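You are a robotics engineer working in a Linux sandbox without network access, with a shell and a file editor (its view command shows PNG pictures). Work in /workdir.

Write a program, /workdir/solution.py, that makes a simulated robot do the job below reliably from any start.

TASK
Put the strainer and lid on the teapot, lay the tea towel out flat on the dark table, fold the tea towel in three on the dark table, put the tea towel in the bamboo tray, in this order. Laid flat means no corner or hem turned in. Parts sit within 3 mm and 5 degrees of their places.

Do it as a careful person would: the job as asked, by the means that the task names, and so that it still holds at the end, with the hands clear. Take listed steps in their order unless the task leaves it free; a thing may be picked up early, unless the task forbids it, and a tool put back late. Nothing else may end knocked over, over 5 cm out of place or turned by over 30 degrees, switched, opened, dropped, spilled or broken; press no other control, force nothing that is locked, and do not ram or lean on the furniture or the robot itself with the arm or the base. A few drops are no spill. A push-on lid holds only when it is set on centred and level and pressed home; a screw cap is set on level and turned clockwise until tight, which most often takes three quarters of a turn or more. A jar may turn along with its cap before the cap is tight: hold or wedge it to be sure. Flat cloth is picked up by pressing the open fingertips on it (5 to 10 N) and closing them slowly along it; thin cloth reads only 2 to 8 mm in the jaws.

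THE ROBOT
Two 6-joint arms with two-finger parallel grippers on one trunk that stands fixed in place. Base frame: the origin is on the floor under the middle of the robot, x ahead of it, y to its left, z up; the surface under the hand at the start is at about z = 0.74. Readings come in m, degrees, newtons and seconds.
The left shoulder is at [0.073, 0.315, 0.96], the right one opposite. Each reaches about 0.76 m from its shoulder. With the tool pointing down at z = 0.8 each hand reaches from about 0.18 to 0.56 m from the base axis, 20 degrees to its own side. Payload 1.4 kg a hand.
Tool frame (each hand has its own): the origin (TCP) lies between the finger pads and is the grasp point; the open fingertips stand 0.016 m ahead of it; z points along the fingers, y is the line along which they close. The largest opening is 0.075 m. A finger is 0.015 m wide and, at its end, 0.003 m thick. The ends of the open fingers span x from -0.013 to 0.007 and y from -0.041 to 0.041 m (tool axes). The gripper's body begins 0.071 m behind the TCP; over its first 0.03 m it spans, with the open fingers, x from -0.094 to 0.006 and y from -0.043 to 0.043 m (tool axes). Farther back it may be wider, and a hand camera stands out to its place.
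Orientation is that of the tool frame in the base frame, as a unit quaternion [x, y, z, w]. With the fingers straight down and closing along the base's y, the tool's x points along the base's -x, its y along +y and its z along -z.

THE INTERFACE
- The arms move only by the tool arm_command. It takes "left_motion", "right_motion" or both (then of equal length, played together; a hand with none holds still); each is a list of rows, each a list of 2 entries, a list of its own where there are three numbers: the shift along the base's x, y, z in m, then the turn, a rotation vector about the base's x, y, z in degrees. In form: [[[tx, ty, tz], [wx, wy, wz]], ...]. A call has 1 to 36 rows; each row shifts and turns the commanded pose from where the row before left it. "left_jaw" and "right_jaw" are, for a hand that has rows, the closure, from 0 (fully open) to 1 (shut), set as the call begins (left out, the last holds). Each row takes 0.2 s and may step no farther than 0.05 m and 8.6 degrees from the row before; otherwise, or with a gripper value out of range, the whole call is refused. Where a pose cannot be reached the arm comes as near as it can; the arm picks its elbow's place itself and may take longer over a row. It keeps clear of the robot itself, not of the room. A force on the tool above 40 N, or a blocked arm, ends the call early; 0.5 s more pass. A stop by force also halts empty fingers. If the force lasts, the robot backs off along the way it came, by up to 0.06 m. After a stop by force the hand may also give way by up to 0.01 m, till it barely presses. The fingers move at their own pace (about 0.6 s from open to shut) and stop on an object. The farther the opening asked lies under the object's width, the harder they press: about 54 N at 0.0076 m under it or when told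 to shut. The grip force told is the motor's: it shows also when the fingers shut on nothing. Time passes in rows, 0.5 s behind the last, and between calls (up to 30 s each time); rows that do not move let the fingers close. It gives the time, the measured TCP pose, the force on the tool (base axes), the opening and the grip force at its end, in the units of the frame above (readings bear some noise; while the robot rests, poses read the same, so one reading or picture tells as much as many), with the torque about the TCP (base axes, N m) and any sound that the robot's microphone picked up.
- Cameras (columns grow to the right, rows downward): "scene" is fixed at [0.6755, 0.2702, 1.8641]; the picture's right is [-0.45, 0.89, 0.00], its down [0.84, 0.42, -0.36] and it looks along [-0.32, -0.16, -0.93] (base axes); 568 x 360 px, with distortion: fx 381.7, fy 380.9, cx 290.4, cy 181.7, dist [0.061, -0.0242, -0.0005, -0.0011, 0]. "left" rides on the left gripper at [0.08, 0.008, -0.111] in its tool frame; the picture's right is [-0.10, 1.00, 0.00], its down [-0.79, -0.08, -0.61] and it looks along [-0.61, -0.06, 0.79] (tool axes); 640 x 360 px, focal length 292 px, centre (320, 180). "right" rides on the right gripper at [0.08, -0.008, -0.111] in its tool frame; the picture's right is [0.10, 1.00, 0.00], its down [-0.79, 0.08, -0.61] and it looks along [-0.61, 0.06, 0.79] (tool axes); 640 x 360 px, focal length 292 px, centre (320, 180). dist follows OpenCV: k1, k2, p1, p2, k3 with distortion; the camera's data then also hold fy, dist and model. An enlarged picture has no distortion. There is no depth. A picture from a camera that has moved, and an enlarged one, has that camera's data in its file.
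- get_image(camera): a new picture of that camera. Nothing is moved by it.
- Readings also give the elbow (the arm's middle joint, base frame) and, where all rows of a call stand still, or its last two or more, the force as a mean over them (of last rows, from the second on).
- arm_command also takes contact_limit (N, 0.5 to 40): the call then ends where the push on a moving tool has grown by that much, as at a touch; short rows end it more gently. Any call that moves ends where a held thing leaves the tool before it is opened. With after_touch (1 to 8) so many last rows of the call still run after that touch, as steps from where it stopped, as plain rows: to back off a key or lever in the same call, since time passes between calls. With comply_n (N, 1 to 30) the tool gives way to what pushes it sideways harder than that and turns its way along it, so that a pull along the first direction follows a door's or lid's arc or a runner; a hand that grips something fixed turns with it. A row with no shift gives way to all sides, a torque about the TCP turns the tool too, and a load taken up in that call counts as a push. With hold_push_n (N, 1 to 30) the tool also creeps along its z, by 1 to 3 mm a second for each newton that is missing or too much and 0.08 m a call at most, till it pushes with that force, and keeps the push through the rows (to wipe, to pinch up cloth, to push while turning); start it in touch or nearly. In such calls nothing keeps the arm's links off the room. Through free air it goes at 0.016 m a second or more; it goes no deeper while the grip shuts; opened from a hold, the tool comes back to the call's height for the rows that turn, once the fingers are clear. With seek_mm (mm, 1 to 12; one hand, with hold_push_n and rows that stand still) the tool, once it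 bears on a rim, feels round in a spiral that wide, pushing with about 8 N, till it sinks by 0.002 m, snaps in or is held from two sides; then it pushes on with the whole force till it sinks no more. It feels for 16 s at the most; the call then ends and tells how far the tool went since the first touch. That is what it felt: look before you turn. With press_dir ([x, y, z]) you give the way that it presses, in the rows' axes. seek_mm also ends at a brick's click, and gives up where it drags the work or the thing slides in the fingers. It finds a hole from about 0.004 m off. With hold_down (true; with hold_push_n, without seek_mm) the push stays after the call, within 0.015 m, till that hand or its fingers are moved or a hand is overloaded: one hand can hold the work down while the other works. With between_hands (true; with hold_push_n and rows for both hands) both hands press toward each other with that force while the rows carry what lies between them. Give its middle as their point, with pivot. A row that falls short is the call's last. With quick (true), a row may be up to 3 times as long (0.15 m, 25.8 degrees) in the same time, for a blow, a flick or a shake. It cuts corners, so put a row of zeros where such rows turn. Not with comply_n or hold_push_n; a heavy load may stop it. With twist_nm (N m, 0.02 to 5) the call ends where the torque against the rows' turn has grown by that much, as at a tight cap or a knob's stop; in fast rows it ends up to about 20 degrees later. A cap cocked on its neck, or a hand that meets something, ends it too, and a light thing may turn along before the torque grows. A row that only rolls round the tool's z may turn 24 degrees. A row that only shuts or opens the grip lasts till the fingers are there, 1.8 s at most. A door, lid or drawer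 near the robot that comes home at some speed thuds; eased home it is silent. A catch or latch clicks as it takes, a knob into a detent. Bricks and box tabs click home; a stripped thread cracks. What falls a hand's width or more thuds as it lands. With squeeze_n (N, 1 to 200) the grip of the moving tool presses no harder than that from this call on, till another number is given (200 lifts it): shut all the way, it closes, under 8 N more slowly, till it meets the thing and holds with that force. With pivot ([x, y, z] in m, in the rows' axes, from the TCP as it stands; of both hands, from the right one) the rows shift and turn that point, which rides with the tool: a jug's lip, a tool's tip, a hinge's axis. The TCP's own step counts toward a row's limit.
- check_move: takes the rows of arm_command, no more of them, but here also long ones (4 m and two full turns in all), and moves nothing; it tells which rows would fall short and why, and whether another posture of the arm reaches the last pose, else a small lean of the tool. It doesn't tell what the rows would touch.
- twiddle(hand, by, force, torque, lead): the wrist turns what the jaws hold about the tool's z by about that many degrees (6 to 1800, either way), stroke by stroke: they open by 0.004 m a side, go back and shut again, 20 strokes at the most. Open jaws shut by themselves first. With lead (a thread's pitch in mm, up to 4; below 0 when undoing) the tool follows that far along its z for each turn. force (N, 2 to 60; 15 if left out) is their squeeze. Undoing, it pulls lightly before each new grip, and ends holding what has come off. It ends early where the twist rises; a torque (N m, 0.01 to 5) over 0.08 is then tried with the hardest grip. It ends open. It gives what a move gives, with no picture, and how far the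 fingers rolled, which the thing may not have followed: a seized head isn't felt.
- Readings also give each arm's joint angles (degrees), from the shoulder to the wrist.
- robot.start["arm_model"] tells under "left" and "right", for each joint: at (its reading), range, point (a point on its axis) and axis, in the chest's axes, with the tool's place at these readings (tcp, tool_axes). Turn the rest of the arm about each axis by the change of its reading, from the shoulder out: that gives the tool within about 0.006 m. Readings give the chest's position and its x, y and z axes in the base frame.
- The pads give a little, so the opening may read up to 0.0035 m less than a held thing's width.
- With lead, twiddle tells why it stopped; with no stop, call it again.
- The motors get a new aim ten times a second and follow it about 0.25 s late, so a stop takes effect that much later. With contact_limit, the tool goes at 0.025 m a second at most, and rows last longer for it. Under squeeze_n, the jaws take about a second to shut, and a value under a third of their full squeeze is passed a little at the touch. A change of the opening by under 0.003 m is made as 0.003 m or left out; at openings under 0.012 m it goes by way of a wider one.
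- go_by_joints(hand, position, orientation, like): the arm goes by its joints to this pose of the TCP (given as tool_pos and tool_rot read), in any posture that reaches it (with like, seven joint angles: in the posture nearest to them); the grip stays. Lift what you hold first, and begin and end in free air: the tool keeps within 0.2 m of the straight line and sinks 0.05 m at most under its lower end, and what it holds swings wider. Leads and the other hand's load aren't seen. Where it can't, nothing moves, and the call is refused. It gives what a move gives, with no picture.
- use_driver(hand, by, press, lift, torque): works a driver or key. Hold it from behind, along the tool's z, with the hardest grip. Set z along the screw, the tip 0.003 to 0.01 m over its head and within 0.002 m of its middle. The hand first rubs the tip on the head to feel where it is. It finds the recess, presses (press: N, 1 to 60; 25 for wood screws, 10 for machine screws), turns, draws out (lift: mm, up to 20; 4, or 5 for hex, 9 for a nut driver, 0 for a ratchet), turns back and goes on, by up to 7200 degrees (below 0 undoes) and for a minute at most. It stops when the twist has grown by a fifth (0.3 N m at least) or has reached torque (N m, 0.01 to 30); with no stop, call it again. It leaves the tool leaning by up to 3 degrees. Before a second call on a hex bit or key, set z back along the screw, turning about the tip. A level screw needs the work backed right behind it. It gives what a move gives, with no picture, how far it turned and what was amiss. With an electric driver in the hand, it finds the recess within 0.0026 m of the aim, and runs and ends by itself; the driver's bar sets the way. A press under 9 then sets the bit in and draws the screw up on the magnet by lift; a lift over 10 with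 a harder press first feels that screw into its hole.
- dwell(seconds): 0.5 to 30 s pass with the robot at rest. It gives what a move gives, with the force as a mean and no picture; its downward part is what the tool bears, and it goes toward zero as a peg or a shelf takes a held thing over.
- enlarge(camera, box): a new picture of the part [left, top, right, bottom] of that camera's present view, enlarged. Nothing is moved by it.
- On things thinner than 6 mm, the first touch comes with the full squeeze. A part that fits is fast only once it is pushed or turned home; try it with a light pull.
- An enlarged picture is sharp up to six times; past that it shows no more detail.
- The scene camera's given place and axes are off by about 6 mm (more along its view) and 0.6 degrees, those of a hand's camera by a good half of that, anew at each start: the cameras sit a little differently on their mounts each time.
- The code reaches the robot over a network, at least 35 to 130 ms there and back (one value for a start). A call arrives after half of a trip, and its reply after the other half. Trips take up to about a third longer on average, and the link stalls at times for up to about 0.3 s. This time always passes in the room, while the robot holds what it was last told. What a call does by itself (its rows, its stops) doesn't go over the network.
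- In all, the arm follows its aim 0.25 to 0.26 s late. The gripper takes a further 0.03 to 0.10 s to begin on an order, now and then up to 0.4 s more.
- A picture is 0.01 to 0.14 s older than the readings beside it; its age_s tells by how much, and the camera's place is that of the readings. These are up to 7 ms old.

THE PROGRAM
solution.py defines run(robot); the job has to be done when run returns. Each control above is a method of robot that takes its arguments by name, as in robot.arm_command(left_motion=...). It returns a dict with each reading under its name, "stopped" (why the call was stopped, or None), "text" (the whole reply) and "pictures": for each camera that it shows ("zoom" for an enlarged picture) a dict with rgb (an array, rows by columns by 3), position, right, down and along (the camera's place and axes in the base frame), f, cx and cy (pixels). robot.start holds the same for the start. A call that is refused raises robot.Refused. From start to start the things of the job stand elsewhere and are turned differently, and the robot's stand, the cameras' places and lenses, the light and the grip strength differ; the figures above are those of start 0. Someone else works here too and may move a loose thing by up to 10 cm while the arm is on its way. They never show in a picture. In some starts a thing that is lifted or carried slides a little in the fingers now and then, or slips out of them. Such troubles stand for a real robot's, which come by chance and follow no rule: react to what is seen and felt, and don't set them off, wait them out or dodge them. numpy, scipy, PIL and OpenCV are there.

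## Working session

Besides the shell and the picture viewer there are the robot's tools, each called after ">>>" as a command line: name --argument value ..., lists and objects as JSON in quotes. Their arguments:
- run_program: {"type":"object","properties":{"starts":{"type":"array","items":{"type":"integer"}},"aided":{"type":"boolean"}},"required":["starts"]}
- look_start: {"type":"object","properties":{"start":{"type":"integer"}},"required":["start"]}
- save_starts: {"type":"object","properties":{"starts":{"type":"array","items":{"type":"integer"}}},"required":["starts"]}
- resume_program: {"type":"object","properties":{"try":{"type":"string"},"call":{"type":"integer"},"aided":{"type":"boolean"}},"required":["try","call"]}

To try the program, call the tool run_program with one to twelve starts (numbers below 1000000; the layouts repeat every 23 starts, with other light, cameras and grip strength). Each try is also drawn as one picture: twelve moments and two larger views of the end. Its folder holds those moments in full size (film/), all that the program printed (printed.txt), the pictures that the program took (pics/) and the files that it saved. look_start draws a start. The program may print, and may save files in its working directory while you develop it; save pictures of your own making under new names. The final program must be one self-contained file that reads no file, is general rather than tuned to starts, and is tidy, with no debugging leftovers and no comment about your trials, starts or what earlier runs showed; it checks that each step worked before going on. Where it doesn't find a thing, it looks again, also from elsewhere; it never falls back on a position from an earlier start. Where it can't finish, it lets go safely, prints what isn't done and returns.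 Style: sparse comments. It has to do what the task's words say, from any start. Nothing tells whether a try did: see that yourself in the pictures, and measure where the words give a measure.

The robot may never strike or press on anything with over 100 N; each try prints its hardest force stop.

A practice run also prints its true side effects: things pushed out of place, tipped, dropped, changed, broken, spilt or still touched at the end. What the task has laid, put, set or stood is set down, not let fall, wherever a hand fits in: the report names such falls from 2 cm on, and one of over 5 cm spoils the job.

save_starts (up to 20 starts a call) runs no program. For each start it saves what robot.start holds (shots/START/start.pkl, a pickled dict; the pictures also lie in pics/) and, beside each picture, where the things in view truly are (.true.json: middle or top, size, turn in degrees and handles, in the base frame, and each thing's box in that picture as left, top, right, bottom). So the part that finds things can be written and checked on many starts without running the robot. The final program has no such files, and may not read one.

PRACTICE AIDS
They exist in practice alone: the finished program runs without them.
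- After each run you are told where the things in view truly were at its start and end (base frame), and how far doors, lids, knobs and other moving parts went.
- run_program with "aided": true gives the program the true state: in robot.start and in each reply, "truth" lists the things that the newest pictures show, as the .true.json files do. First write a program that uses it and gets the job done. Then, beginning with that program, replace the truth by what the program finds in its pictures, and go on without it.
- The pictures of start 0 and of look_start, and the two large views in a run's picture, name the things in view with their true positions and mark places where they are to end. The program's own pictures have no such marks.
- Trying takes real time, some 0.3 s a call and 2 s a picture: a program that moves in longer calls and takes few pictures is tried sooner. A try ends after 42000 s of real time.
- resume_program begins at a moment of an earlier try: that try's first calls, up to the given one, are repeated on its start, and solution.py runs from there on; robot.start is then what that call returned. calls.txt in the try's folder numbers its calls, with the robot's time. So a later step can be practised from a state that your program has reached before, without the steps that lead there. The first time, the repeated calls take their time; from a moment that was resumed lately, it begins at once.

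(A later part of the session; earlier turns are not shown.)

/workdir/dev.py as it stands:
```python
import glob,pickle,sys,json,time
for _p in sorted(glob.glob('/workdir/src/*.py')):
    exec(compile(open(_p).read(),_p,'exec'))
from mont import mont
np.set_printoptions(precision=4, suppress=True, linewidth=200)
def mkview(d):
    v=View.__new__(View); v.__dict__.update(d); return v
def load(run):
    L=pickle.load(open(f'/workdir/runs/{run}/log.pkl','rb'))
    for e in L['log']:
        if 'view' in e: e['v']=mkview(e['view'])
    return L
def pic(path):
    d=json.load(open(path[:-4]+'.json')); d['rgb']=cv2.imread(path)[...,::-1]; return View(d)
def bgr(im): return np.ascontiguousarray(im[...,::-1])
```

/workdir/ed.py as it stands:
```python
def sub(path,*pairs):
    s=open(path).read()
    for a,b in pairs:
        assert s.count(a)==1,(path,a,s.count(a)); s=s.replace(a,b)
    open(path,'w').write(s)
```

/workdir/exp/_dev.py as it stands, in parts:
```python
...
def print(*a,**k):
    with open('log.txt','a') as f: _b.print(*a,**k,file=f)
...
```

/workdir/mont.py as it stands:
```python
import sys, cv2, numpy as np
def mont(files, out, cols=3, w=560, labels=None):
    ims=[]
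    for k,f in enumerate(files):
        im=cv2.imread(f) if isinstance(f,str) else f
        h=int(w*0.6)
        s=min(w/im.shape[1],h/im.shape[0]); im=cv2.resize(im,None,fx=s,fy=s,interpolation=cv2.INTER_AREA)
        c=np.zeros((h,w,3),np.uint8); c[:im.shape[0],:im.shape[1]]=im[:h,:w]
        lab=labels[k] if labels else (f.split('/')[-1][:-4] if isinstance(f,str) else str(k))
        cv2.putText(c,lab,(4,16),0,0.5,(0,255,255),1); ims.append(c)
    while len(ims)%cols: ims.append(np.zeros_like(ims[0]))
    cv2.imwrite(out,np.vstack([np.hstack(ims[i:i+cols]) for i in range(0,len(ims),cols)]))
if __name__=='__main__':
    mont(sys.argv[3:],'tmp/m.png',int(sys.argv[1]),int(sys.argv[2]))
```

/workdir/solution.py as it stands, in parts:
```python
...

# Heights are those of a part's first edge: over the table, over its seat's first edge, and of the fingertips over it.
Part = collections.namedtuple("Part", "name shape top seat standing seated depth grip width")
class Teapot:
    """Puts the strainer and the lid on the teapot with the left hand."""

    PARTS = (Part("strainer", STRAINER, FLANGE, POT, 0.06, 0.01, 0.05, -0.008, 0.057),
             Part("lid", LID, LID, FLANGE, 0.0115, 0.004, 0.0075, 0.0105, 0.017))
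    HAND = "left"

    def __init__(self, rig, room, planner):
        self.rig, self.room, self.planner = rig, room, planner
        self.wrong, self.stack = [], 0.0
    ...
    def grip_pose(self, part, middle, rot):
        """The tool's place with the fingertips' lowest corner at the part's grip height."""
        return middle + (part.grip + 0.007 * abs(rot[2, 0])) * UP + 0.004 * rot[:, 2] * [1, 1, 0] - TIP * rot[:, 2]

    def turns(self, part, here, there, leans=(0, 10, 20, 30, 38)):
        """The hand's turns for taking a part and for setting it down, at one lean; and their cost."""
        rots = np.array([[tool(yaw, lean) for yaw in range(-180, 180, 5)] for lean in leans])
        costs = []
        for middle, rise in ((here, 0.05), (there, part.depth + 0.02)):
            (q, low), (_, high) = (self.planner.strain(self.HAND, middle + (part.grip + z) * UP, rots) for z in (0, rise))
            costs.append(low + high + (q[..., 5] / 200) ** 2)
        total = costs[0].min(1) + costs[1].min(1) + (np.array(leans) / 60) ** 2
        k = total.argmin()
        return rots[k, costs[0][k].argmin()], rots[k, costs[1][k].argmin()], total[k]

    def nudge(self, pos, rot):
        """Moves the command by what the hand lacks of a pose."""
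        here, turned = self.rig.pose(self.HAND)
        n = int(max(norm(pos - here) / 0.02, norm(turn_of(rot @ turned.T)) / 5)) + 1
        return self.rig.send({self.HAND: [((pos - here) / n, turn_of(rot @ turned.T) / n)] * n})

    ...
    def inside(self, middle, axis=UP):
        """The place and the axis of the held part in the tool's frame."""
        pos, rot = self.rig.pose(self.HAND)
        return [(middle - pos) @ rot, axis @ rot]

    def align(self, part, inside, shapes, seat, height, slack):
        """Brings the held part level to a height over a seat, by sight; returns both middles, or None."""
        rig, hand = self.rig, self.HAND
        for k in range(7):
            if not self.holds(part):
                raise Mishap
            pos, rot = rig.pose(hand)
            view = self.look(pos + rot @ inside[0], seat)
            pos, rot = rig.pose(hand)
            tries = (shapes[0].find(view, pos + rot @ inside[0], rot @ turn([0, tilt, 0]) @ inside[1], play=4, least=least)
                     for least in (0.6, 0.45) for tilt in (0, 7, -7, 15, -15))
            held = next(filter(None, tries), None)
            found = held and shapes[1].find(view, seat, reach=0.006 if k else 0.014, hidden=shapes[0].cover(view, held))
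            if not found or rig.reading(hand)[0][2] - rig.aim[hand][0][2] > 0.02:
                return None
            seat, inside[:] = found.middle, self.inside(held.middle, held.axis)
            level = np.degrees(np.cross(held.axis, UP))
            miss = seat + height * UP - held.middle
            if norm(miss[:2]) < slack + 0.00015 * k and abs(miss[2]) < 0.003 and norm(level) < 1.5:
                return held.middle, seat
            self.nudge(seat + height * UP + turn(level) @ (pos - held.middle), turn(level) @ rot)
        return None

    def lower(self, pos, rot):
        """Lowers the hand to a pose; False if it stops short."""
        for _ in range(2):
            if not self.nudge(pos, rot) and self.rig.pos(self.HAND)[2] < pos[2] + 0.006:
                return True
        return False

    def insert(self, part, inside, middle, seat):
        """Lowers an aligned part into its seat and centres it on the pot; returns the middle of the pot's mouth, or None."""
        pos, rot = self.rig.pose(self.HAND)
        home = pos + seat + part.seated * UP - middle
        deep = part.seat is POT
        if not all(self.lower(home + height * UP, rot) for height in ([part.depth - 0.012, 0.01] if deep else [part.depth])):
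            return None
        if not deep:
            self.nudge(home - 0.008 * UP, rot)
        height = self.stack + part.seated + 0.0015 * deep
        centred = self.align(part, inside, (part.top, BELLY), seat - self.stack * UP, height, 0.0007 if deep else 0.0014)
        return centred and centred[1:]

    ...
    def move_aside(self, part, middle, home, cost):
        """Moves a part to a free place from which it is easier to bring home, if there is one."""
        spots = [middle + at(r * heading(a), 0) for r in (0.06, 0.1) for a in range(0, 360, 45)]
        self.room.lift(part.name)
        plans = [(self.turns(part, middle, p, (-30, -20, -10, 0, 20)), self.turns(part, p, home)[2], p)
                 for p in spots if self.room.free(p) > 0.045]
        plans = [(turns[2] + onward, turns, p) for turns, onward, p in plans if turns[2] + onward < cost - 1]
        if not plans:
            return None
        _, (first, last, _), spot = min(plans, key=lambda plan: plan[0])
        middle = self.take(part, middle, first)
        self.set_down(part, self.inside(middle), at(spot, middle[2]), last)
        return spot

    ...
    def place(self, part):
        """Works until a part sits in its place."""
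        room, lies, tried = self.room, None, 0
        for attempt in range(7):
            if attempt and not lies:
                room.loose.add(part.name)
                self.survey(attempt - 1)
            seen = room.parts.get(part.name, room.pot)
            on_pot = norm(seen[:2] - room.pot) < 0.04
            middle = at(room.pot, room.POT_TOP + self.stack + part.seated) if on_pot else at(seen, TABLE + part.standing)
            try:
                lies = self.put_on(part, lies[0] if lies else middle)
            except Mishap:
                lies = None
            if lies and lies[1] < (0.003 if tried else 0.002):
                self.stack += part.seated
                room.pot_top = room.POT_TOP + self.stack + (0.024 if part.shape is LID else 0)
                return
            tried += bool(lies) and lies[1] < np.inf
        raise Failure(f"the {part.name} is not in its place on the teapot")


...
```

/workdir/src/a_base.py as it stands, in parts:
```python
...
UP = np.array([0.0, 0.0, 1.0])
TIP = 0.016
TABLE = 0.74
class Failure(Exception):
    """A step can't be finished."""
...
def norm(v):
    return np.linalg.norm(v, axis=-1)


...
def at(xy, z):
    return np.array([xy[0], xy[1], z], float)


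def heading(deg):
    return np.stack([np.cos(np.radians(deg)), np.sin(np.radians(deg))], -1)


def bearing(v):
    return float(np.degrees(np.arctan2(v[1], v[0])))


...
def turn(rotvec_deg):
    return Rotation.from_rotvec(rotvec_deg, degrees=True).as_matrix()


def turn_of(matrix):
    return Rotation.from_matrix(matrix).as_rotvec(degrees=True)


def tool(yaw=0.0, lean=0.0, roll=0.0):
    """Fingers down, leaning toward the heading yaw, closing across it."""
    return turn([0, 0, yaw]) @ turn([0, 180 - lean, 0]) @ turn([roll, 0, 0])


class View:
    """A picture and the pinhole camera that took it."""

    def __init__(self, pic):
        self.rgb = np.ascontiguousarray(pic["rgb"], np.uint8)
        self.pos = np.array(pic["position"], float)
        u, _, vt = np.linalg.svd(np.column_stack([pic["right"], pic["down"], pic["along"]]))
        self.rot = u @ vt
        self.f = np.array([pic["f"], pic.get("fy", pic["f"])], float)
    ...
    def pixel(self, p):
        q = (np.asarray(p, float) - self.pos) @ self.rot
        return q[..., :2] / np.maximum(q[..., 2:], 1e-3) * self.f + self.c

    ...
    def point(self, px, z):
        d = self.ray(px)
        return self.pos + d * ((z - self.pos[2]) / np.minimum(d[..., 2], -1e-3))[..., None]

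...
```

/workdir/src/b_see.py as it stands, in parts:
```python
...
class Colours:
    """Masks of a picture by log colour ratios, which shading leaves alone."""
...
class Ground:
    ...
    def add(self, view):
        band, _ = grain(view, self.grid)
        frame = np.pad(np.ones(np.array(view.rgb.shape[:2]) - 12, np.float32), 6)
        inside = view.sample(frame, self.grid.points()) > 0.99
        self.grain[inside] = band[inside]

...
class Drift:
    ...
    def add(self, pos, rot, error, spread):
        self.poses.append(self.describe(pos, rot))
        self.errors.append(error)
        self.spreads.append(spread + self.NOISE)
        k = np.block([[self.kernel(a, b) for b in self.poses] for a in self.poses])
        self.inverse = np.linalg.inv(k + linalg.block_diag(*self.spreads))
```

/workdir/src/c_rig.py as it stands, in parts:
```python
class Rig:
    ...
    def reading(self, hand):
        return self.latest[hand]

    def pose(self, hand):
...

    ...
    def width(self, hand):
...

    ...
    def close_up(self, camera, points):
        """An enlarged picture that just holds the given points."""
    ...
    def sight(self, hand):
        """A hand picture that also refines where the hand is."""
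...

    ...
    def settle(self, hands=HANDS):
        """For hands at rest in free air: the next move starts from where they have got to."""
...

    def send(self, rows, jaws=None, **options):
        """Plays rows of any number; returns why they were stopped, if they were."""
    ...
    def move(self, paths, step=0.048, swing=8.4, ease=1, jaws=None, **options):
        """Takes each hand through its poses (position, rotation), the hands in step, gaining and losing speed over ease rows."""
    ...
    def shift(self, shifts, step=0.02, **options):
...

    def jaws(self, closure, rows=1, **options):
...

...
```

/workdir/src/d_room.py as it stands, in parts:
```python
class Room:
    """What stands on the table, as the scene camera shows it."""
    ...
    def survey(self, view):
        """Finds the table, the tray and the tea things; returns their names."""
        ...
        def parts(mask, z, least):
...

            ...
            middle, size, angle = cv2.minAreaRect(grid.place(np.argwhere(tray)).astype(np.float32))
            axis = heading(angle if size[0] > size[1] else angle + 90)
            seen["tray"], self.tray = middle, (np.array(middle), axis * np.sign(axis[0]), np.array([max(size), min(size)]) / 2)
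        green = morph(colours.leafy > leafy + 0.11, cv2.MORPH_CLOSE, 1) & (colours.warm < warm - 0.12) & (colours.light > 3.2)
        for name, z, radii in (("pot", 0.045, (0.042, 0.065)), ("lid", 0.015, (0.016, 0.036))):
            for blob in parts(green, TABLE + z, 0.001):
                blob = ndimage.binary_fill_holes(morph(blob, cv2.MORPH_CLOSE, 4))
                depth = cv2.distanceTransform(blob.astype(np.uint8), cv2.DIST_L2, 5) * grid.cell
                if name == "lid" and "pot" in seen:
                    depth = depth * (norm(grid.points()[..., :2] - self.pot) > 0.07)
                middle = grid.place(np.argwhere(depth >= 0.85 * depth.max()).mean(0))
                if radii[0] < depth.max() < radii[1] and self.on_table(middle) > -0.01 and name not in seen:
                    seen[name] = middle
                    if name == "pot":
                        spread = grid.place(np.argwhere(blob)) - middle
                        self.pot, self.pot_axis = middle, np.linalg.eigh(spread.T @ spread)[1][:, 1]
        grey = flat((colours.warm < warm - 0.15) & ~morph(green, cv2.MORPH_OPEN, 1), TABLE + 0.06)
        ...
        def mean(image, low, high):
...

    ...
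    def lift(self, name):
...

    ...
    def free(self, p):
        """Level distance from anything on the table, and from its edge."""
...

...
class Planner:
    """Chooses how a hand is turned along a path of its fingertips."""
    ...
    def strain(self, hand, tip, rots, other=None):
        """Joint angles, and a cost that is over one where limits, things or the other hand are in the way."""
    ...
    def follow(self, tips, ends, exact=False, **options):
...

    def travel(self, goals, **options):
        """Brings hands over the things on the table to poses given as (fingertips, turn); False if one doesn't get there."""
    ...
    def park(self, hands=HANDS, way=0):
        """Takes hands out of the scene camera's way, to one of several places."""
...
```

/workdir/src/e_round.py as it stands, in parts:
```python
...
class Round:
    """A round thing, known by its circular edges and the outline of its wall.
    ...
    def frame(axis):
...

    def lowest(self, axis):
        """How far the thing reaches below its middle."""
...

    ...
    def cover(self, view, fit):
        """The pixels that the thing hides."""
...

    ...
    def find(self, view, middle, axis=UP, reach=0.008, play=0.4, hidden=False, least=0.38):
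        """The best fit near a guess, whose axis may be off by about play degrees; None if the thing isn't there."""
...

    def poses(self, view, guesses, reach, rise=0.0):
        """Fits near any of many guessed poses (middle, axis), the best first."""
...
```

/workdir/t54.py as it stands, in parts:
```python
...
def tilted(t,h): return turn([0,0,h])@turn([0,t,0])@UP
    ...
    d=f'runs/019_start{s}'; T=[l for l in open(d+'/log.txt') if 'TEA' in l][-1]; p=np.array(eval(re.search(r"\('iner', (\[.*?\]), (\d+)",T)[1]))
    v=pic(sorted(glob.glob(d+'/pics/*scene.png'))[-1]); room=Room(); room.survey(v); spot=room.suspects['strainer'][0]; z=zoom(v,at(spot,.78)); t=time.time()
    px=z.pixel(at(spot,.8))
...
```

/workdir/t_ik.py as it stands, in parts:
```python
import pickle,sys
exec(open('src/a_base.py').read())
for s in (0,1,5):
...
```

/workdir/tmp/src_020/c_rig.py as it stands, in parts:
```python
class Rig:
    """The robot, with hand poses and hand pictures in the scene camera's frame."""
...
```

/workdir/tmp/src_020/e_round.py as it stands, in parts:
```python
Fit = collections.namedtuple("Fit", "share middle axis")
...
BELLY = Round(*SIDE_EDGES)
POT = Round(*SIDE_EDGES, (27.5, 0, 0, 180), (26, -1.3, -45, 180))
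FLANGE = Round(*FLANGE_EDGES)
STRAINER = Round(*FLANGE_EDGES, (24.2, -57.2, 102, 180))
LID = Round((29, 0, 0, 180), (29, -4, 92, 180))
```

View /workdir/tmp/m.png

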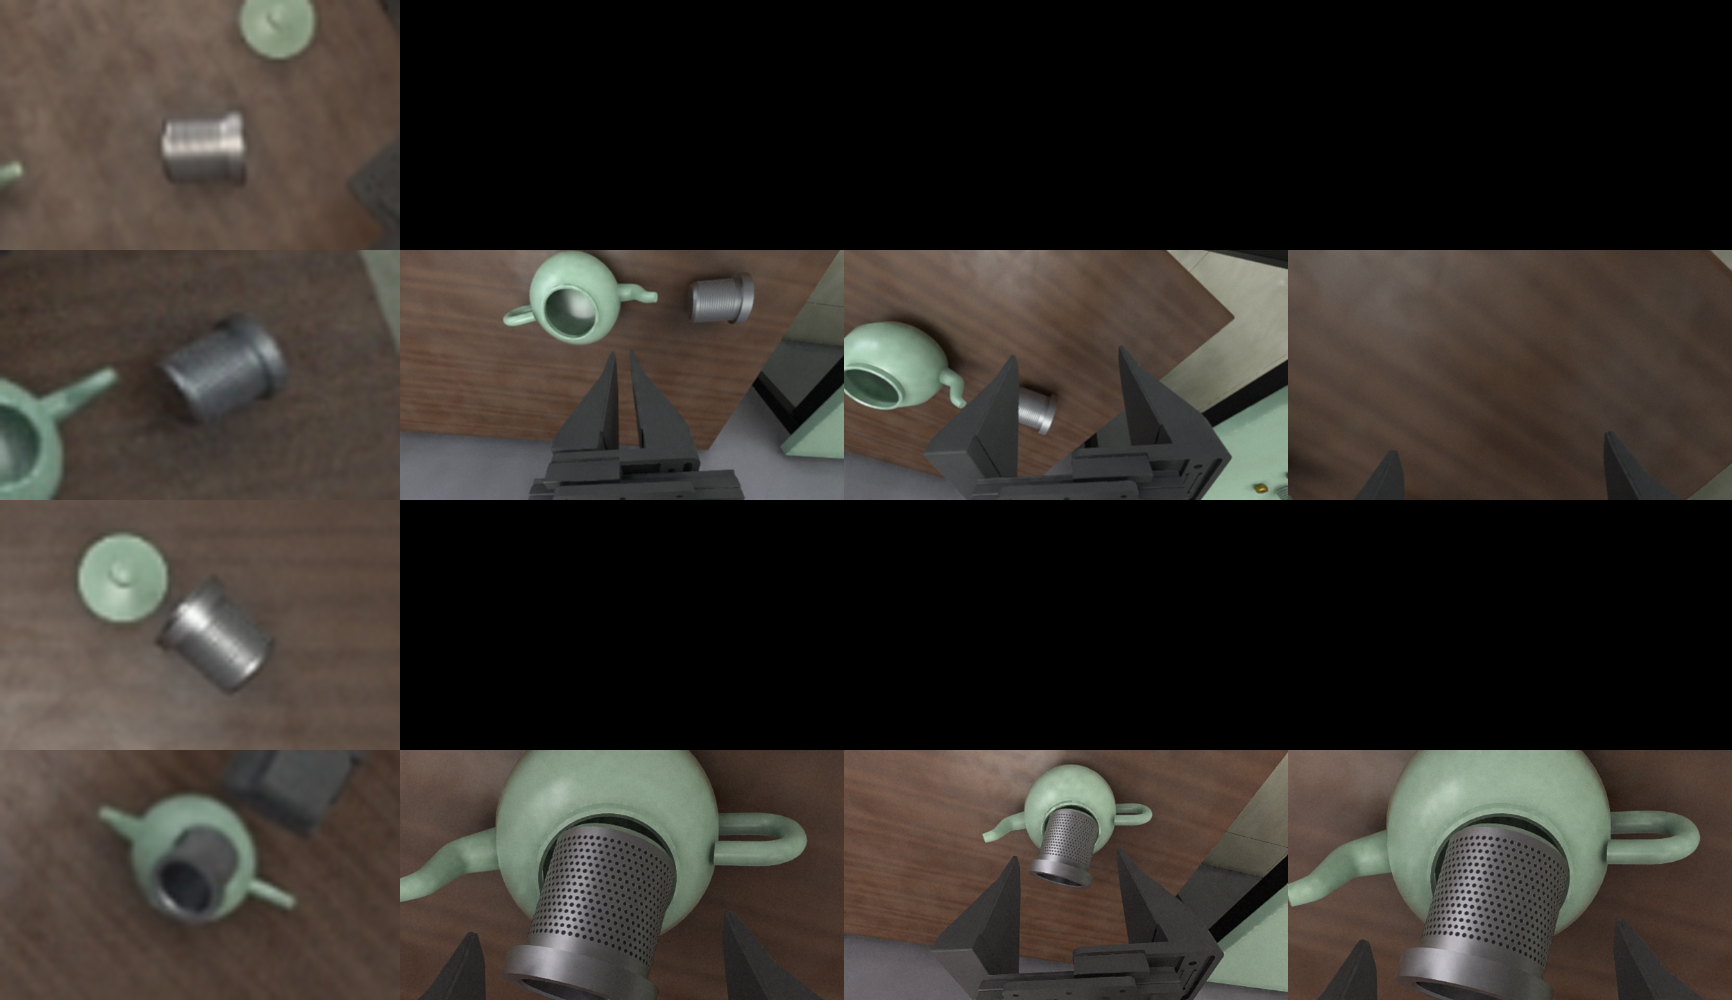

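```bash
cd /workdir && python3 - <<'E'
from ed import sub
sub('src/d_room.py',('if name == "lid" and "pot" in seen:','if name == "lid" and self.pot is not None:'))
sub('t54.py',("room=Room(); room.survey(v);","room=Room(); room.survey(pic(d+'/pics/002_scene.png')); room.survey(v);"))
E
python3 t54.py | cut -c1-250
```

```text
231 [0.416 0.206 0.767] [(np.float64(0.3), array([0.427, 0.218, 0.76 ]), array([-0.85,  0.52, -0.07])), (np.float64(0.23), array([0.43 , 0.211, 0.772]), array([ 0.01, -0.01, -1.  ])), (np.float64(0.2), array([0.408, 0.2  , 0.771]), array([0.5 , 0.86,
235 [0.427 0.511 0.767] [(np.float64(0.28), array([0.425, 0.519, 0.767]), array([-0.28,  0.96,  0.08])), (np.float64(0.27), array([0.423, 0.517, 0.768]), array([-0.45,  0.89,  0.07])), (np.float64(0.27), array([0.425, 0.524, 0.757]), array([-0.14,  0
  hand Fit(share=np.float64(0.43664443685758847), middle=array([0.4297, 0.5439, 0.7693]), axis=array([-0.235 ,  0.9658,  0.1096]))
245 [0.365 0.061 0.767] [(np.float64(0.33), array([0.369, 0.07 , 0.755]), array([-0.67, -0.73,  0.13])), (np.float64(0.27), array([0.37 , 0.079, 0.759]), array([-0.68,  0.7 ,  0.23])), (np.float64(0.23), array([0.37 , 0.068, 0.769]), array([0.79, 0.6
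249 [0.428 0.428 0.833] [(np.float64(0.25), array([0.423, 0.422, 0.829]), array([ 0.54, -0.19,  0.82])), (np.float64(0.23), array([0.426, 0.426, 0.828]), array([ 0.65, -0.23,  0.73])), (np.float64(0.22), array([0.427, 0.419, 0.841]), array([ 0.67, -0
  hand Fit(share=np.float64(0.4333584054592745), middle=array([0.4483, 0.4321, 0.8538]), axis=array([ 0.5432, -0.1734,  0.8215]))
```

View /workdir/tmp/m.png

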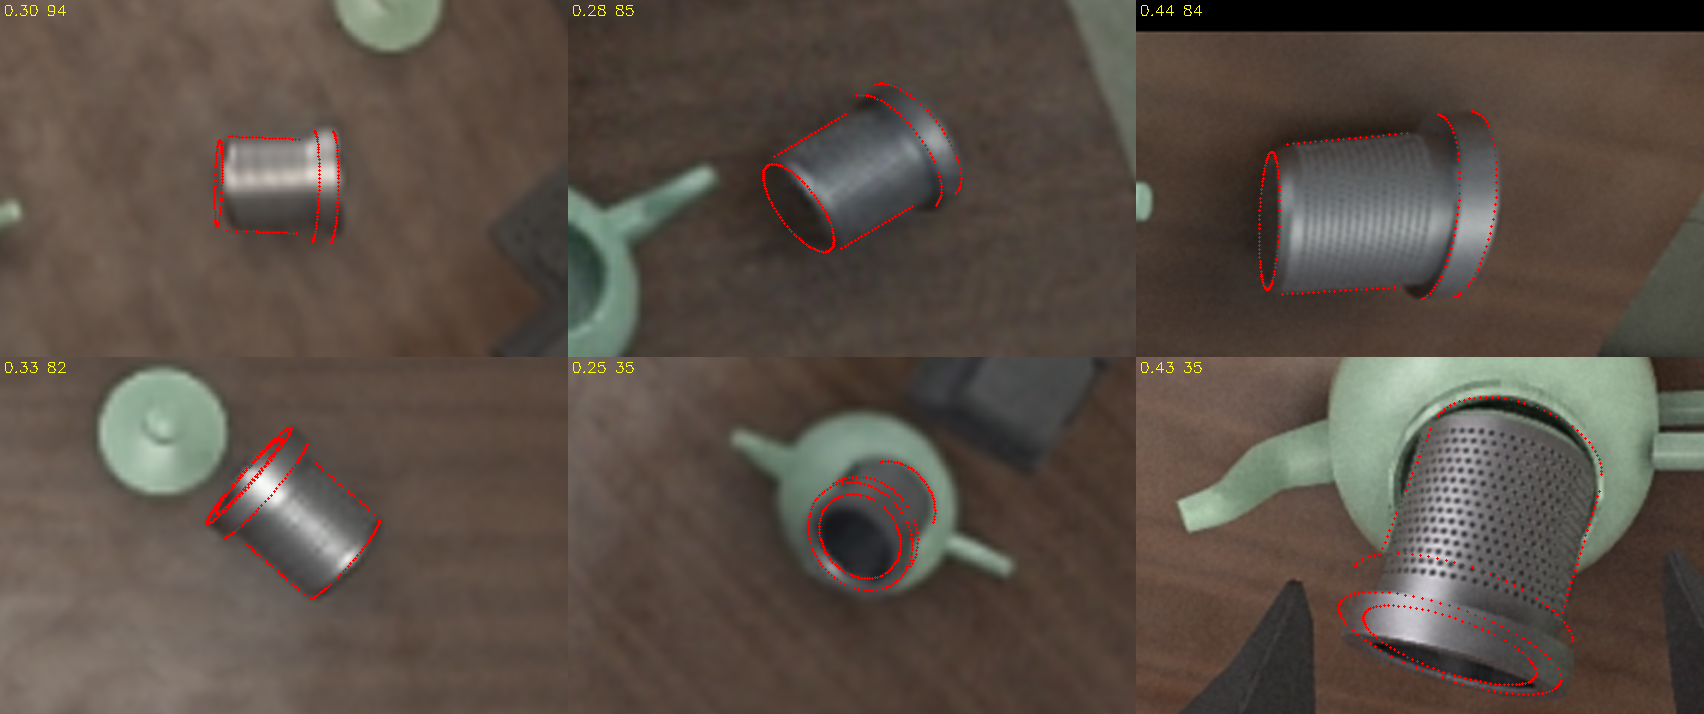

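```bash
cd /workdir && cat > src/f_teapot.py <<'E'


# Heights are those of a part's first edge: over the table, over its seat's first edge, and of the fingertips over it.
Part = collections.namedtuple("Part", "name shape top seat standing seated depth grip width fallen rests")


class Teapot:
    """Puts the strainer and the lid on the teapot with the left hand."""

    PARTS = (Part("strainer", STRAINER, FLANGE, POT, 0.06, 0.01, 0.05, -0.008, 0.057, FALLEN_STRAINER, (84.5, 180)),
             Part("lid", LID, LID, FLANGE, 0.0115, 0.004, 0.0075, 0.0105, 0.017, FALLEN_LID, (138,)))
    HAND = "left"
    SQUARE = np.array([[1, 1, 0], [1, -1, 0], [-1, 1, 0], [-1, -1, 0]])

    def __init__(self, rig, room, planner):
        self.rig, self.room, self.planner = rig, room, planner
        self.stack = 0.0

    def survey(self, attempt=0):
        self.planner.park(way=attempt)
        self.room.survey(self.rig.look("scene"))

    def look(self, middle, pot=None, size=0.042):
        points = [middle + size * self.SQUARE] + ([] if pot is None else [pot - 0.03 * UP + 0.048 * self.SQUARE])
        return self.rig.close_up(self.HAND, np.concatenate(points))

    def home(self, part):
        return at(self.room.pot, self.room.POT_TOP + self.stack + part.seated)

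    def locate(self, part, attempt):
        """Looks for a part on the table and on the pot, however it lies."""
        room, fits = self.room, []
        room.loose.add(part.name)
        self.survey(attempt)
        spots = room.suspects[part.name]
        for spot in spots + [room.pot] * all(norm(p - room.pot) > 0.04 for p in spots):
            seen = at(spot, TABLE + part.standing)
            view = self.rig.close_up("scene", seen + 0.07 * self.SQUARE)
            if norm(spot - room.pot) < 0.04:
                axes = [tilted(tilt, yaw) for tilt in range(12, 61, 12) for yaw in range(0, 360, 20)]
                guesses = [(self.home(part), UP)] + [(self.home(part) + (part.depth - 0.005) * axis, axis) for axis in axes]
                found = part.fallen.poses(view, guesses, 0.02, 0.003)
            else:
                axes = [tilted(tilt, yaw) for tilt in part.rests for yaw in range(0, 360 if tilt < 180 else 1, 12)]
                guesses = [(UP, part.standing)] + [(axis, part.fallen.lowest(axis)) for axis in axes]
                guesses = [(view.point(view.pixel(seen), TABLE + z - part.depth / 2 * axis[2]) + part.depth / 2 * axis, axis)
                           for axis, z in guesses]
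                found = part.fallen.poses(view, guesses, 0.02)
            green = Colours(view.rgb).green
            fits += [fit for fit in found if (green[part.fallen.cover(view, fit)].mean() > 0.4) == (part.name == "lid")][:1]
            if fits and fits[-1].share > 0.45:
                break
        if not any(fit.share > 0.25 for fit in fits):
            raise Mishap
        return max(fits, key=lambda fit: fit.share)

    def grip_pose(self, part, middle, rot):
        """The tool's place with the fingertips' lowest corner at the part's grip height."""
        return middle + (part.grip + 0.007 * abs(rot[2, 0])) * UP + 0.004 * rot[:, 2] * [1, 1, 0] - TIP * rot[:, 2]

    def costs(self, tip, rise, rots):
        (q, low), (_, high) = (self.planner.strain(self.HAND, tip + z * UP, rots) for z in (0, rise))
        return low + high + (q[..., 5] / 200) ** 2

    def turns(self, part, here, there, leans=(0, 10, 20, 30, 38)):
        """The hand's turns for taking a part and for setting it down, at one lean; and their cost."""
        rots = np.array([[tool(yaw, lean) for yaw in range(-180, 180, 5)] for lean in leans])
        first, last = self.costs(here + part.grip * UP, 0.05, rots), self.costs(there + part.grip * UP, part.depth + 0.02, rots)
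        total = first.min(1) + last.min(1) + (np.array(leans) / 60) ** 2
        k = total.argmin()
        return rots[k, first[k].argmin()], rots[k, last[k].argmin()], total[k]

    def nudge(self, pos, rot):
        """Moves the command by what the hand lacks of a pose."""
        here, turned = self.rig.pose(self.HAND)
        n = int(max(norm(pos - here) / 0.02, norm(turn_of(rot @ turned.T)) / 5)) + 1
        return self.rig.send({self.HAND: [((pos - here) / n, turn_of(rot @ turned.T) / n)] * n})

    def holds(self, width):
        return abs(self.rig.width(self.HAND) - width) < 0.005

    def let_go(self):
        self.rig.jaws({self.HAND: max(0, 1 - (self.rig.width(self.HAND) + 0.025) / 0.075)}, rows=2)
        self.rig.settle([self.HAND])
        self.rig.shift({self.HAND: 0.04 * UP})

    def hover(self, pos, rot):
        if not self.planner.travel({self.HAND: (pos + TIP * rot[:, 2] + 0.045 * UP, rot)}, jaws={self.HAND: 0}):
            raise Mishap
        self.rig.sight(self.HAND)

    def grip(self, part, width):
        self.rig.jaws({self.HAND: 1}, rows=3, squeeze_n=30)
        if not self.holds(width):
            self.let_go()
            raise Mishap
        self.rig.settle([self.HAND])
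        self.room.lift(part.name)

    def take(self, part, fit, rot):
        """Grips a nearly upright part that was seen near a pose; returns its true pose."""
        shape = part.shape if fit.middle[2] < Room.POT_TOP else part.top
        self.hover(self.grip_pose(part, fit.middle, rot), rot)
        for reach in (0.016, 0.006, 0.004, 0.004):
            fit = shape.find(self.look(fit.middle), fit.middle, fit.axis, reach, 2 if shape is part.shape else 6, least=0.5)
            if not fit:
                self.rig.shift({self.HAND: 0.04 * UP})
                raise Mishap
            if norm(self.grip_pose(part, fit.middle, rot) - self.rig.pos(self.HAND)) < 0.0018:
                break
            self.nudge(self.grip_pose(part, fit.middle, rot), rot)
        self.grip(part, part.width)
        return fit

    def inside(self, fit):
        """The place and the axis of the held part in the tool's frame."""
        pos, rot = self.rig.pose(self.HAND)
        return [(fit.middle - pos) @ rot, fit.axis @ rot]

    def align(self, part, inside, shapes, seat, height, slack):
        """Brings the held part level to a height over a seat, by sight; returns both middles, or None."""
        rig, hand = self.rig, self.HAND
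        for k in range(10):
            if not self.holds(part.width):
                raise Mishap
            pos, rot = rig.pose(hand)
            view = self.look(pos + rot @ inside[0], seat)
            pos, rot = rig.pose(hand)
            tries = (shapes[0].find(view, pos + rot @ inside[0], rot @ turn([0, tilt, 0]) @ inside[1], play=4, least=least)
                     for least in (0.6, 0.45) for tilt in (0, 7, -7, 15, -15))
            held = next(filter(None, tries), None)
            found = held and shapes[1].find(view, seat, reach=0.006 if k else 0.014, hidden=shapes[0].cover(view, held))
            if not found or rig.reading(hand)[0][2] - rig.aim[hand][0][2] > 0.02:
                return None
            seat, inside[:] = found.middle, self.inside(held)
            level = np.degrees(np.cross(held.axis, UP))
            miss = seat + height * UP - held.middle
            if norm(miss[:2]) < slack + 0.00012 * k and abs(miss[2]) < 0.003 and norm(level) < 1.5:
                return held.middle, seat
            self.nudge(seat + height * UP + turn(level) @ (pos - held.middle), turn(level) @ rot)
        return None

    def lower(self, pos, rot):
        """Lowers the hand to a pose; False if it stops short."""
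        for _ in range(2):
            if not self.nudge(pos, rot) and self.rig.pos(self.HAND)[2] < pos[2] + 0.005:
                return True
        return False

    def insert(self, part, inside, middle, seat):
        """Lowers an aligned part into its seat and centres it on the pot; returns the middle of the pot's mouth, or None."""
        pos, rot = self.rig.pose(self.HAND)
        home = pos + seat + part.seated * UP - middle
        stops = [part.depth - 0.012, 0.01] if part.seat is POT else [0.002]
        if not all(self.lower(home + height * UP, rot) for height in stops):
            return None
        centred = self.align(part, inside, (part.top, BELLY), seat - self.stack * UP, self.stack + part.seated + 0.0015, 0.0007)
        return centred and centred[1:]

    def set_down(self, inside, spot, rot):
        """Carries the held part to a place on the table and lets go."""
        rig, hand = self.rig, self.HAND
        tip = spot + rot @ (TIP * UP - inside[0])
        rig.shift({hand: 0.05 * UP})
        self.planner.travel({hand: (tip + 0.025 * UP, rot)})
        rig.move({hand: [(tip - TIP * rot[:, 2] - 0.004 * UP, rot)]}, step=0.008)
        self.let_go()

    def free_spots(self, part, middle):
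        """Free places near a part, each with the cost of bringing it home from there."""
        self.room.lift(part.name)
        spots = [at(middle[:2] + r * heading(a), TABLE + part.standing) for r in (0.06, 0.11, 0.17) for a in range(0, 360, 45)]
        return [(self.turns(part, p, self.home(part))[2] + norm(p - middle), p) for p in spots if self.room.free(p) > 0.045]

    def move_aside(self, part, fit, cost):
        """Moves a part to a free place from which it is easier to bring home, if there is one."""
        plans = [(self.turns(part, fit.middle, p, (-30, -20, -10, 0, 20)), onward, p) for onward, p in self.free_spots(part, fit.middle)]
        plans = [(turns[2] + onward, turns, p) for turns, onward, p in plans if turns[2] + onward < cost - 1]
        if not plans:
            return None
        _, (first, last, _), spot = min(plans, key=lambda plan: plan[0])
        self.set_down(self.inside(self.take(part, fit, first)), spot, last)
        return fit._replace(middle=spot)

    def swing(self, part, fit, spots):
        """For a fallen part: the tool's place and turn for a grip on its rim, a place for it, and the turn that rights it."""
        leans, yaws = np.arange(-45, 56, 5), np.arange(-180, 180, 10)
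        lasts = np.array([[tool(yaw, lean) for yaw in yaws] for lean in leans])
        tilt = min(np.degrees(np.arccos(fit.axis[2])), 84)
        rim = fit.middle - part.seated / 2 * fit.axis
        rim[2] = max(rim[2], TABLE + 0.016)
        height = part.standing - 0.01 if fit.axis[2] > -0.3 else 0.024
        ends = np.array([onward + self.costs(at(p, TABLE + height), 0.03, lasts) for onward, p in spots])
        plans = []
        for sign in (1, -1):
            firsts = np.array([tool(bearing(sign * fit.axis), lean) for lean in leans])
            total = (self.costs(rim - 0.005 * UP, 0.05, firsts)[:, None] + ends.min((0, 2))
                     + ((tilt - sign * (leans - leans[:, None])) / 10) ** 2 + ((leans[:, None] ** 2 + leans ** 2) / 60 ** 2))
            i, j = np.unravel_index(total.argmin(), total.shape)
            k, yaw = np.unravel_index(ends[:, j].argmin(), ends[:, j].shape)
            plans.append((total.min(), rim + firsts[i] @ [0.003, 0, 0.007 - TIP], firsts[i], spots[k][1], lasts[j, yaw]))
        return min(plans, key=lambda plan: plan[0])

    def set_upright(self, part, fit):
        """Takes a fallen part by its rim, swings it toward upright and sets it down."""
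        spots = sorted(self.free_spots(part, fit.middle), key=lambda spot: spot[0])[:6]
        if not spots:
            raise Mishap
        for reach in (0.016, 0.005):
            self.hover(*self.swing(part, fit, spots)[1:3])
            view = self.look(fit.middle - part.depth / 2 * fit.axis, size=0.05)
            tilts = np.array(list(itertools.product((-9, 0, 9), repeat=2))) @ Round.frame(fit.axis)
            fit = part.fallen.poses(view, [(fit.middle, turn(tilt) @ fit.axis) for tilt in tilts], reach, 0.005)[0]
            if fit.share < 0.3:
                raise Mishap
        _, pos, first, spot, last = self.swing(part, fit, spots)
        self.rig.move({self.HAND: [(pos + 0.045 * UP, first), (pos, first)]}, step=0.015)
        self.nudge(pos, first)
        self.grip(part, 0.057)
        inside = self.inside(fit)
        self.set_down(inside, at(spot, TABLE + max(part.fallen.lowest(last @ inside[1]), part.standing * (last @ inside[1])[2])), last)

    def check(self, part, mouth):
        """How a part lies on the pot, and how far from its place; no pose if it isn't there."""
        home = mouth + (self.stack + part.seated) * UP
        view = self.look(home, mouth)
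        top = part.top.find(view, home, play=4)
        pot = top and BELLY.find(view, mouth, hidden=part.top.cover(view, top))
        if not pot:
            return top, np.inf
        self.room.pot = pot.middle[:2]
        miss = top.middle - pot.middle - (self.stack + part.seated) * UP
        return top, max(norm(miss[:2]), abs(miss[2]), 0.04 * norm(top.axis[:2]))

    def put_on(self, part, fit):
        """Takes a part to the teapot; returns how it lies then, if that is known, and how far from its place."""
        rig, hand, room = self.rig, self.HAND, self.room
        first, last, cost = self.turns(part, fit.middle, self.home(part))
        if cost > 2 and fit.middle[2] < room.POT_TOP and (aside := self.move_aside(part, fit, cost)):
            return aside, np.inf
        fit = self.take(part, fit, first)
        inside = self.inside(fit)
        height = part.seated + part.depth + 0.01
        for attempt in range(3):
            seat = at(room.pot, room.POT_TOP + self.stack)
            tip = seat + height * UP + last @ (TIP * UP - inside[0])
            way = [at(rig.tip(hand), tip[2] + 0.012), tip + 0.012 * UP, tip + 0.002 * UP]
            self.planner.follow({hand: way}, {hand: last}, exact=True, step=0.035)
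            rig.settle([hand])
            rig.sight(hand)
            aligned = self.align(part, inside, (part.shape, part.seat), seat, height, 0.001)
            mouth = aligned and self.insert(part, inside, *aligned)
            if mouth:
                self.let_go()
                return self.check(part, *mouth)
            rig.settle([hand])
            self.nudge(at(rig.pos(hand), tip[2] + 0.03), rig.rot(hand))
            if not aligned:
                self.survey(attempt)
                last = turn([0, 0, bearing(room.pot - rig.arms[hand].base) - bearing(seat[:2] - rig.arms[hand].base)]) @ last
        spot = min(self.free_spots(part, fit.middle), key=lambda spot: spot[0], default=(0, fit.middle))[1]
        self.set_down(inside, spot, self.turns(part, spot, self.home(part))[0])
        return None, np.inf

    def place(self, part):
        """Works until a part sits in its place."""
        room, seated, looks = self.room, 0, itertools.count()
        fit = Fit(1, at(room.parts[part.name], TABLE + part.standing), UP) if part.name in room.parts else None
        for attempt in range(12):
            try:
                fit = fit or self.locate(part, next(looks) // 2)
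                if fit.axis[2] < 0.97:
                    fit = self.set_upright(part, fit)
                    continue
                fit, miss = self.put_on(part, fit)
            except Mishap:
                fit, miss = None, np.inf
            if miss < 0.0018 + 0.0004 * min(seated, 2):
                self.stack += part.seated
                room.pot_top = room.POT_TOP + self.stack + (0.024 if part.shape is LID else 0)
                return
            seated += miss < np.inf
        raise Failure(f"the {part.name} is not in its place on the teapot")
E
python3 - <<'E'
from ed import sub
sub('src/a_base.py',('''class View:''','''def tilted(tilt, yaw):
    return at(np.sin(np.radians(tilt)) * heading(yaw), np.cos(np.radians(tilt)))


class View:'''))
E
cat > t55.py <<'E'
# feasibility of set_upright; and nominal costs
from dev import *
def world(n):
    st=pickle.load(open(f'shots/{n}/start.pkl','rb'))
    class R: pass
    r=R(); r.start=st; rig=Rig(r); room=Room(); room.survey(View(st['pictures']['scene'])); P=Planner(rig,room); return rig,room,P,Teapot(rig,room,P)
if __name__=='__main__':
  for n in range(23):
    rig,room,P,K=world(n)
    if room.pot is None or room.tray is None or len(room.parts)<2: print(n,'unseen'); continue
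    nominal=[round(K.turns(p,at(room.parts[p.name],TABLE+p.standing),K.home(p)+.01*(p.name=='lid')*UP)[2],1) for p in K.PARTS]
    part=K.PARTS[0]; p=room.parts['strainer'][:2]; spots=sorted(K.free_spots(part,at(p,.8)),key=lambda s:s[0])[:6]
    print(n,p.round(2),nominal,len(spots),[int(K.swing(part,Fit(1,at(p,.769)+.03*tilted(84.5,h),tilted(84.5,h)),spots)[0]) for h in range(0,360,20)])
E
python3 t55.py
```

```text
0 [0.3  0.28] [np.float64(0.0), np.float64(0.0)] 6 [1, 1, 2, 1, 3, 1, 4, 6, 8, 9, 8, 6, 4, 1, 1, 1, 1, 1]
1 [0.48 0.17] [np.float64(0.4), np.float64(0.4)] 6 [16, 21, 8, 1, 1, 1, 1, 1, 1, 1, 1, 1, 1, 1, 4, 19, 20, 13]
2 [0.29 0.36] [np.float64(0.0), np.float64(0.0)] 6 [4, 4, 3, 1, 1, 2, 4, 7, 9, 10, 9, 7, 4, 1, 1, 1, 3, 4]
3 [0.33 0.28] [np.float64(0.0), np.float64(0.0)] 6 [1, 1, 1, 1, 1, 1, 1, 2, 3, 3, 3, 2, 1, 1, 1, 1, 1, 1]
4 [0.27 0.21] [np.float64(0.7), np.float64(0.5)] 6 [1, 1, 1, 1, 1, 6, 11, 13, 17, 20, 17, 13, 11, 8, 1, 1, 1, 1]
5 [0.38 0.47] [np.float64(0.0), np.float64(0.0)] 6 [2, 3, 3, 2, 1, 1, 1, 1, 1, 1, 1, 1, 1, 1, 4, 4, 5, 5]
6 [0.41 0.2 ] [np.float64(0.1), np.float64(0.1)] 6 [4, 4, 4, 3, 1, 1, 1, 1, 1, 1, 1, 1, 1, 1, 1, 1, 3, 4]
7 [0.4  0.48] [np.float64(0.1), np.float64(0.1)] 6 [3, 4, 4, 3, 2, 1, 1, 1, 1, 1, 1, 1, 1, 1, 1, 1, 1, 2]
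8 [0.39 0.43] [np.float64(0.1), np.float64(0.1)] 6 [2, 3, 3, 1, 1, 1, 1, 1, 1, 1, 1, 1, 1, 1, 1, 1, 1, 1]
9 [0.32 0.42] [np.float64(0.1), np.float64(0.1)] 6 [1, 1, 1, 1, 1, 1, 1, 3, 4, 4, 4, 3, 1, 1, 1, 1, 1, 1]
10 [0.25 0.28] [np.float64(0.0), np.float64(0.0)] 6 [3, 4, 1, 1, 1, 10, 15, 16, 22, 24, 22, 16, 15, 10, 1, 1, 3, 3]
11 [0.29 0.47] [np.float64(0.0), np.float64(0.0)] 6 [1, 1, 1, 1, 1, 3, 6, 8, 8, 9, 10, 7, 5, 1, 1, 1, 1, 1]
12 [0.36 0.32] [np.float64(0.0), np.float64(0.0)] 5 [5, 8, 4, 7, 5, 1, 1, 1, 1, 1, 1, 1, 1, 1, 1, 1, 1, 1]
13 [0.34 0.48] [np.float64(0.2), np.float64(0.1)] 6 [1, 2, 2, 2, 1, 1, 2, 2, 3, 3, 2, 1, 1, 1, 1, 1, 1, 1]
14 [0.25 0.27] [np.float64(0.7), np.float64(0.1)] 4 [1, 1, 1, 1, 1, 14, 17, 18, 25, 26, 25, 18, 17, 14, 1, 1, 1, 1]
15 [0.32 0.14] [np.float64(0.4), np.float64(0.4)] 6 [1, 1, 1, 1, 1, 1, 1, 3, 4, 5, 4, 3, 2, 1, 1, 1, 1, 1]
16 [0.29 0.18] [np.float64(0.0), np.float64(0.0)] 6 [1, 1, 1, 1, 1, 1, 4, 7, 9, 10, 9, 7, 4, 2, 1, 1, 1, 1]
17 [0.36 0.29] [np.float64(0.0), np.float64(0.0)] 6 [4, 3, 1, 1, 1, 1, 1, 1, 1, 1, 1, 1, 1, 1, 1, 2, 4, 4]
18 [0.42 0.42] [np.float64(0.3), np.float64(0.3)] 6 [4, 4, 4, 3, 1, 1, 1, 1, 1, 1, 1, 1, 1, 1, 1, 1, 1, 4]
19 [0.27 0.4 ] [np.float64(0.0), np.float64(28.2)] 6 [4, 4, 4, 3, 1, 9, 11, 12, 13, 20, 16, 13, 11, 6, 1, 1, 1, 4]
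20 [0.52 0.22] [np.float64(0.0), np.float64(0.0)] 6 [13, 12, 10, 5, 1, 1, 1, 1, 1, 1, 1, 2, 1, 1, 5, 10, 12, 13]
21 [0.42 0.45] [np.float64(0.0), np.float64(0.0)] 6 [4, 4, 4, 3, 1, 1, 1, 1, 1, 1, 1, 1, 1, 1, 1, 1, 1, 3]
22 [0.36 0.34] [np.float64(0.1), np.float64(0.1)] 6 [3, 3, 1, 1, 1, 1, 1, 1, 1, 1, 1, 1, 1, 1, 1, 1, 2, 3]
```

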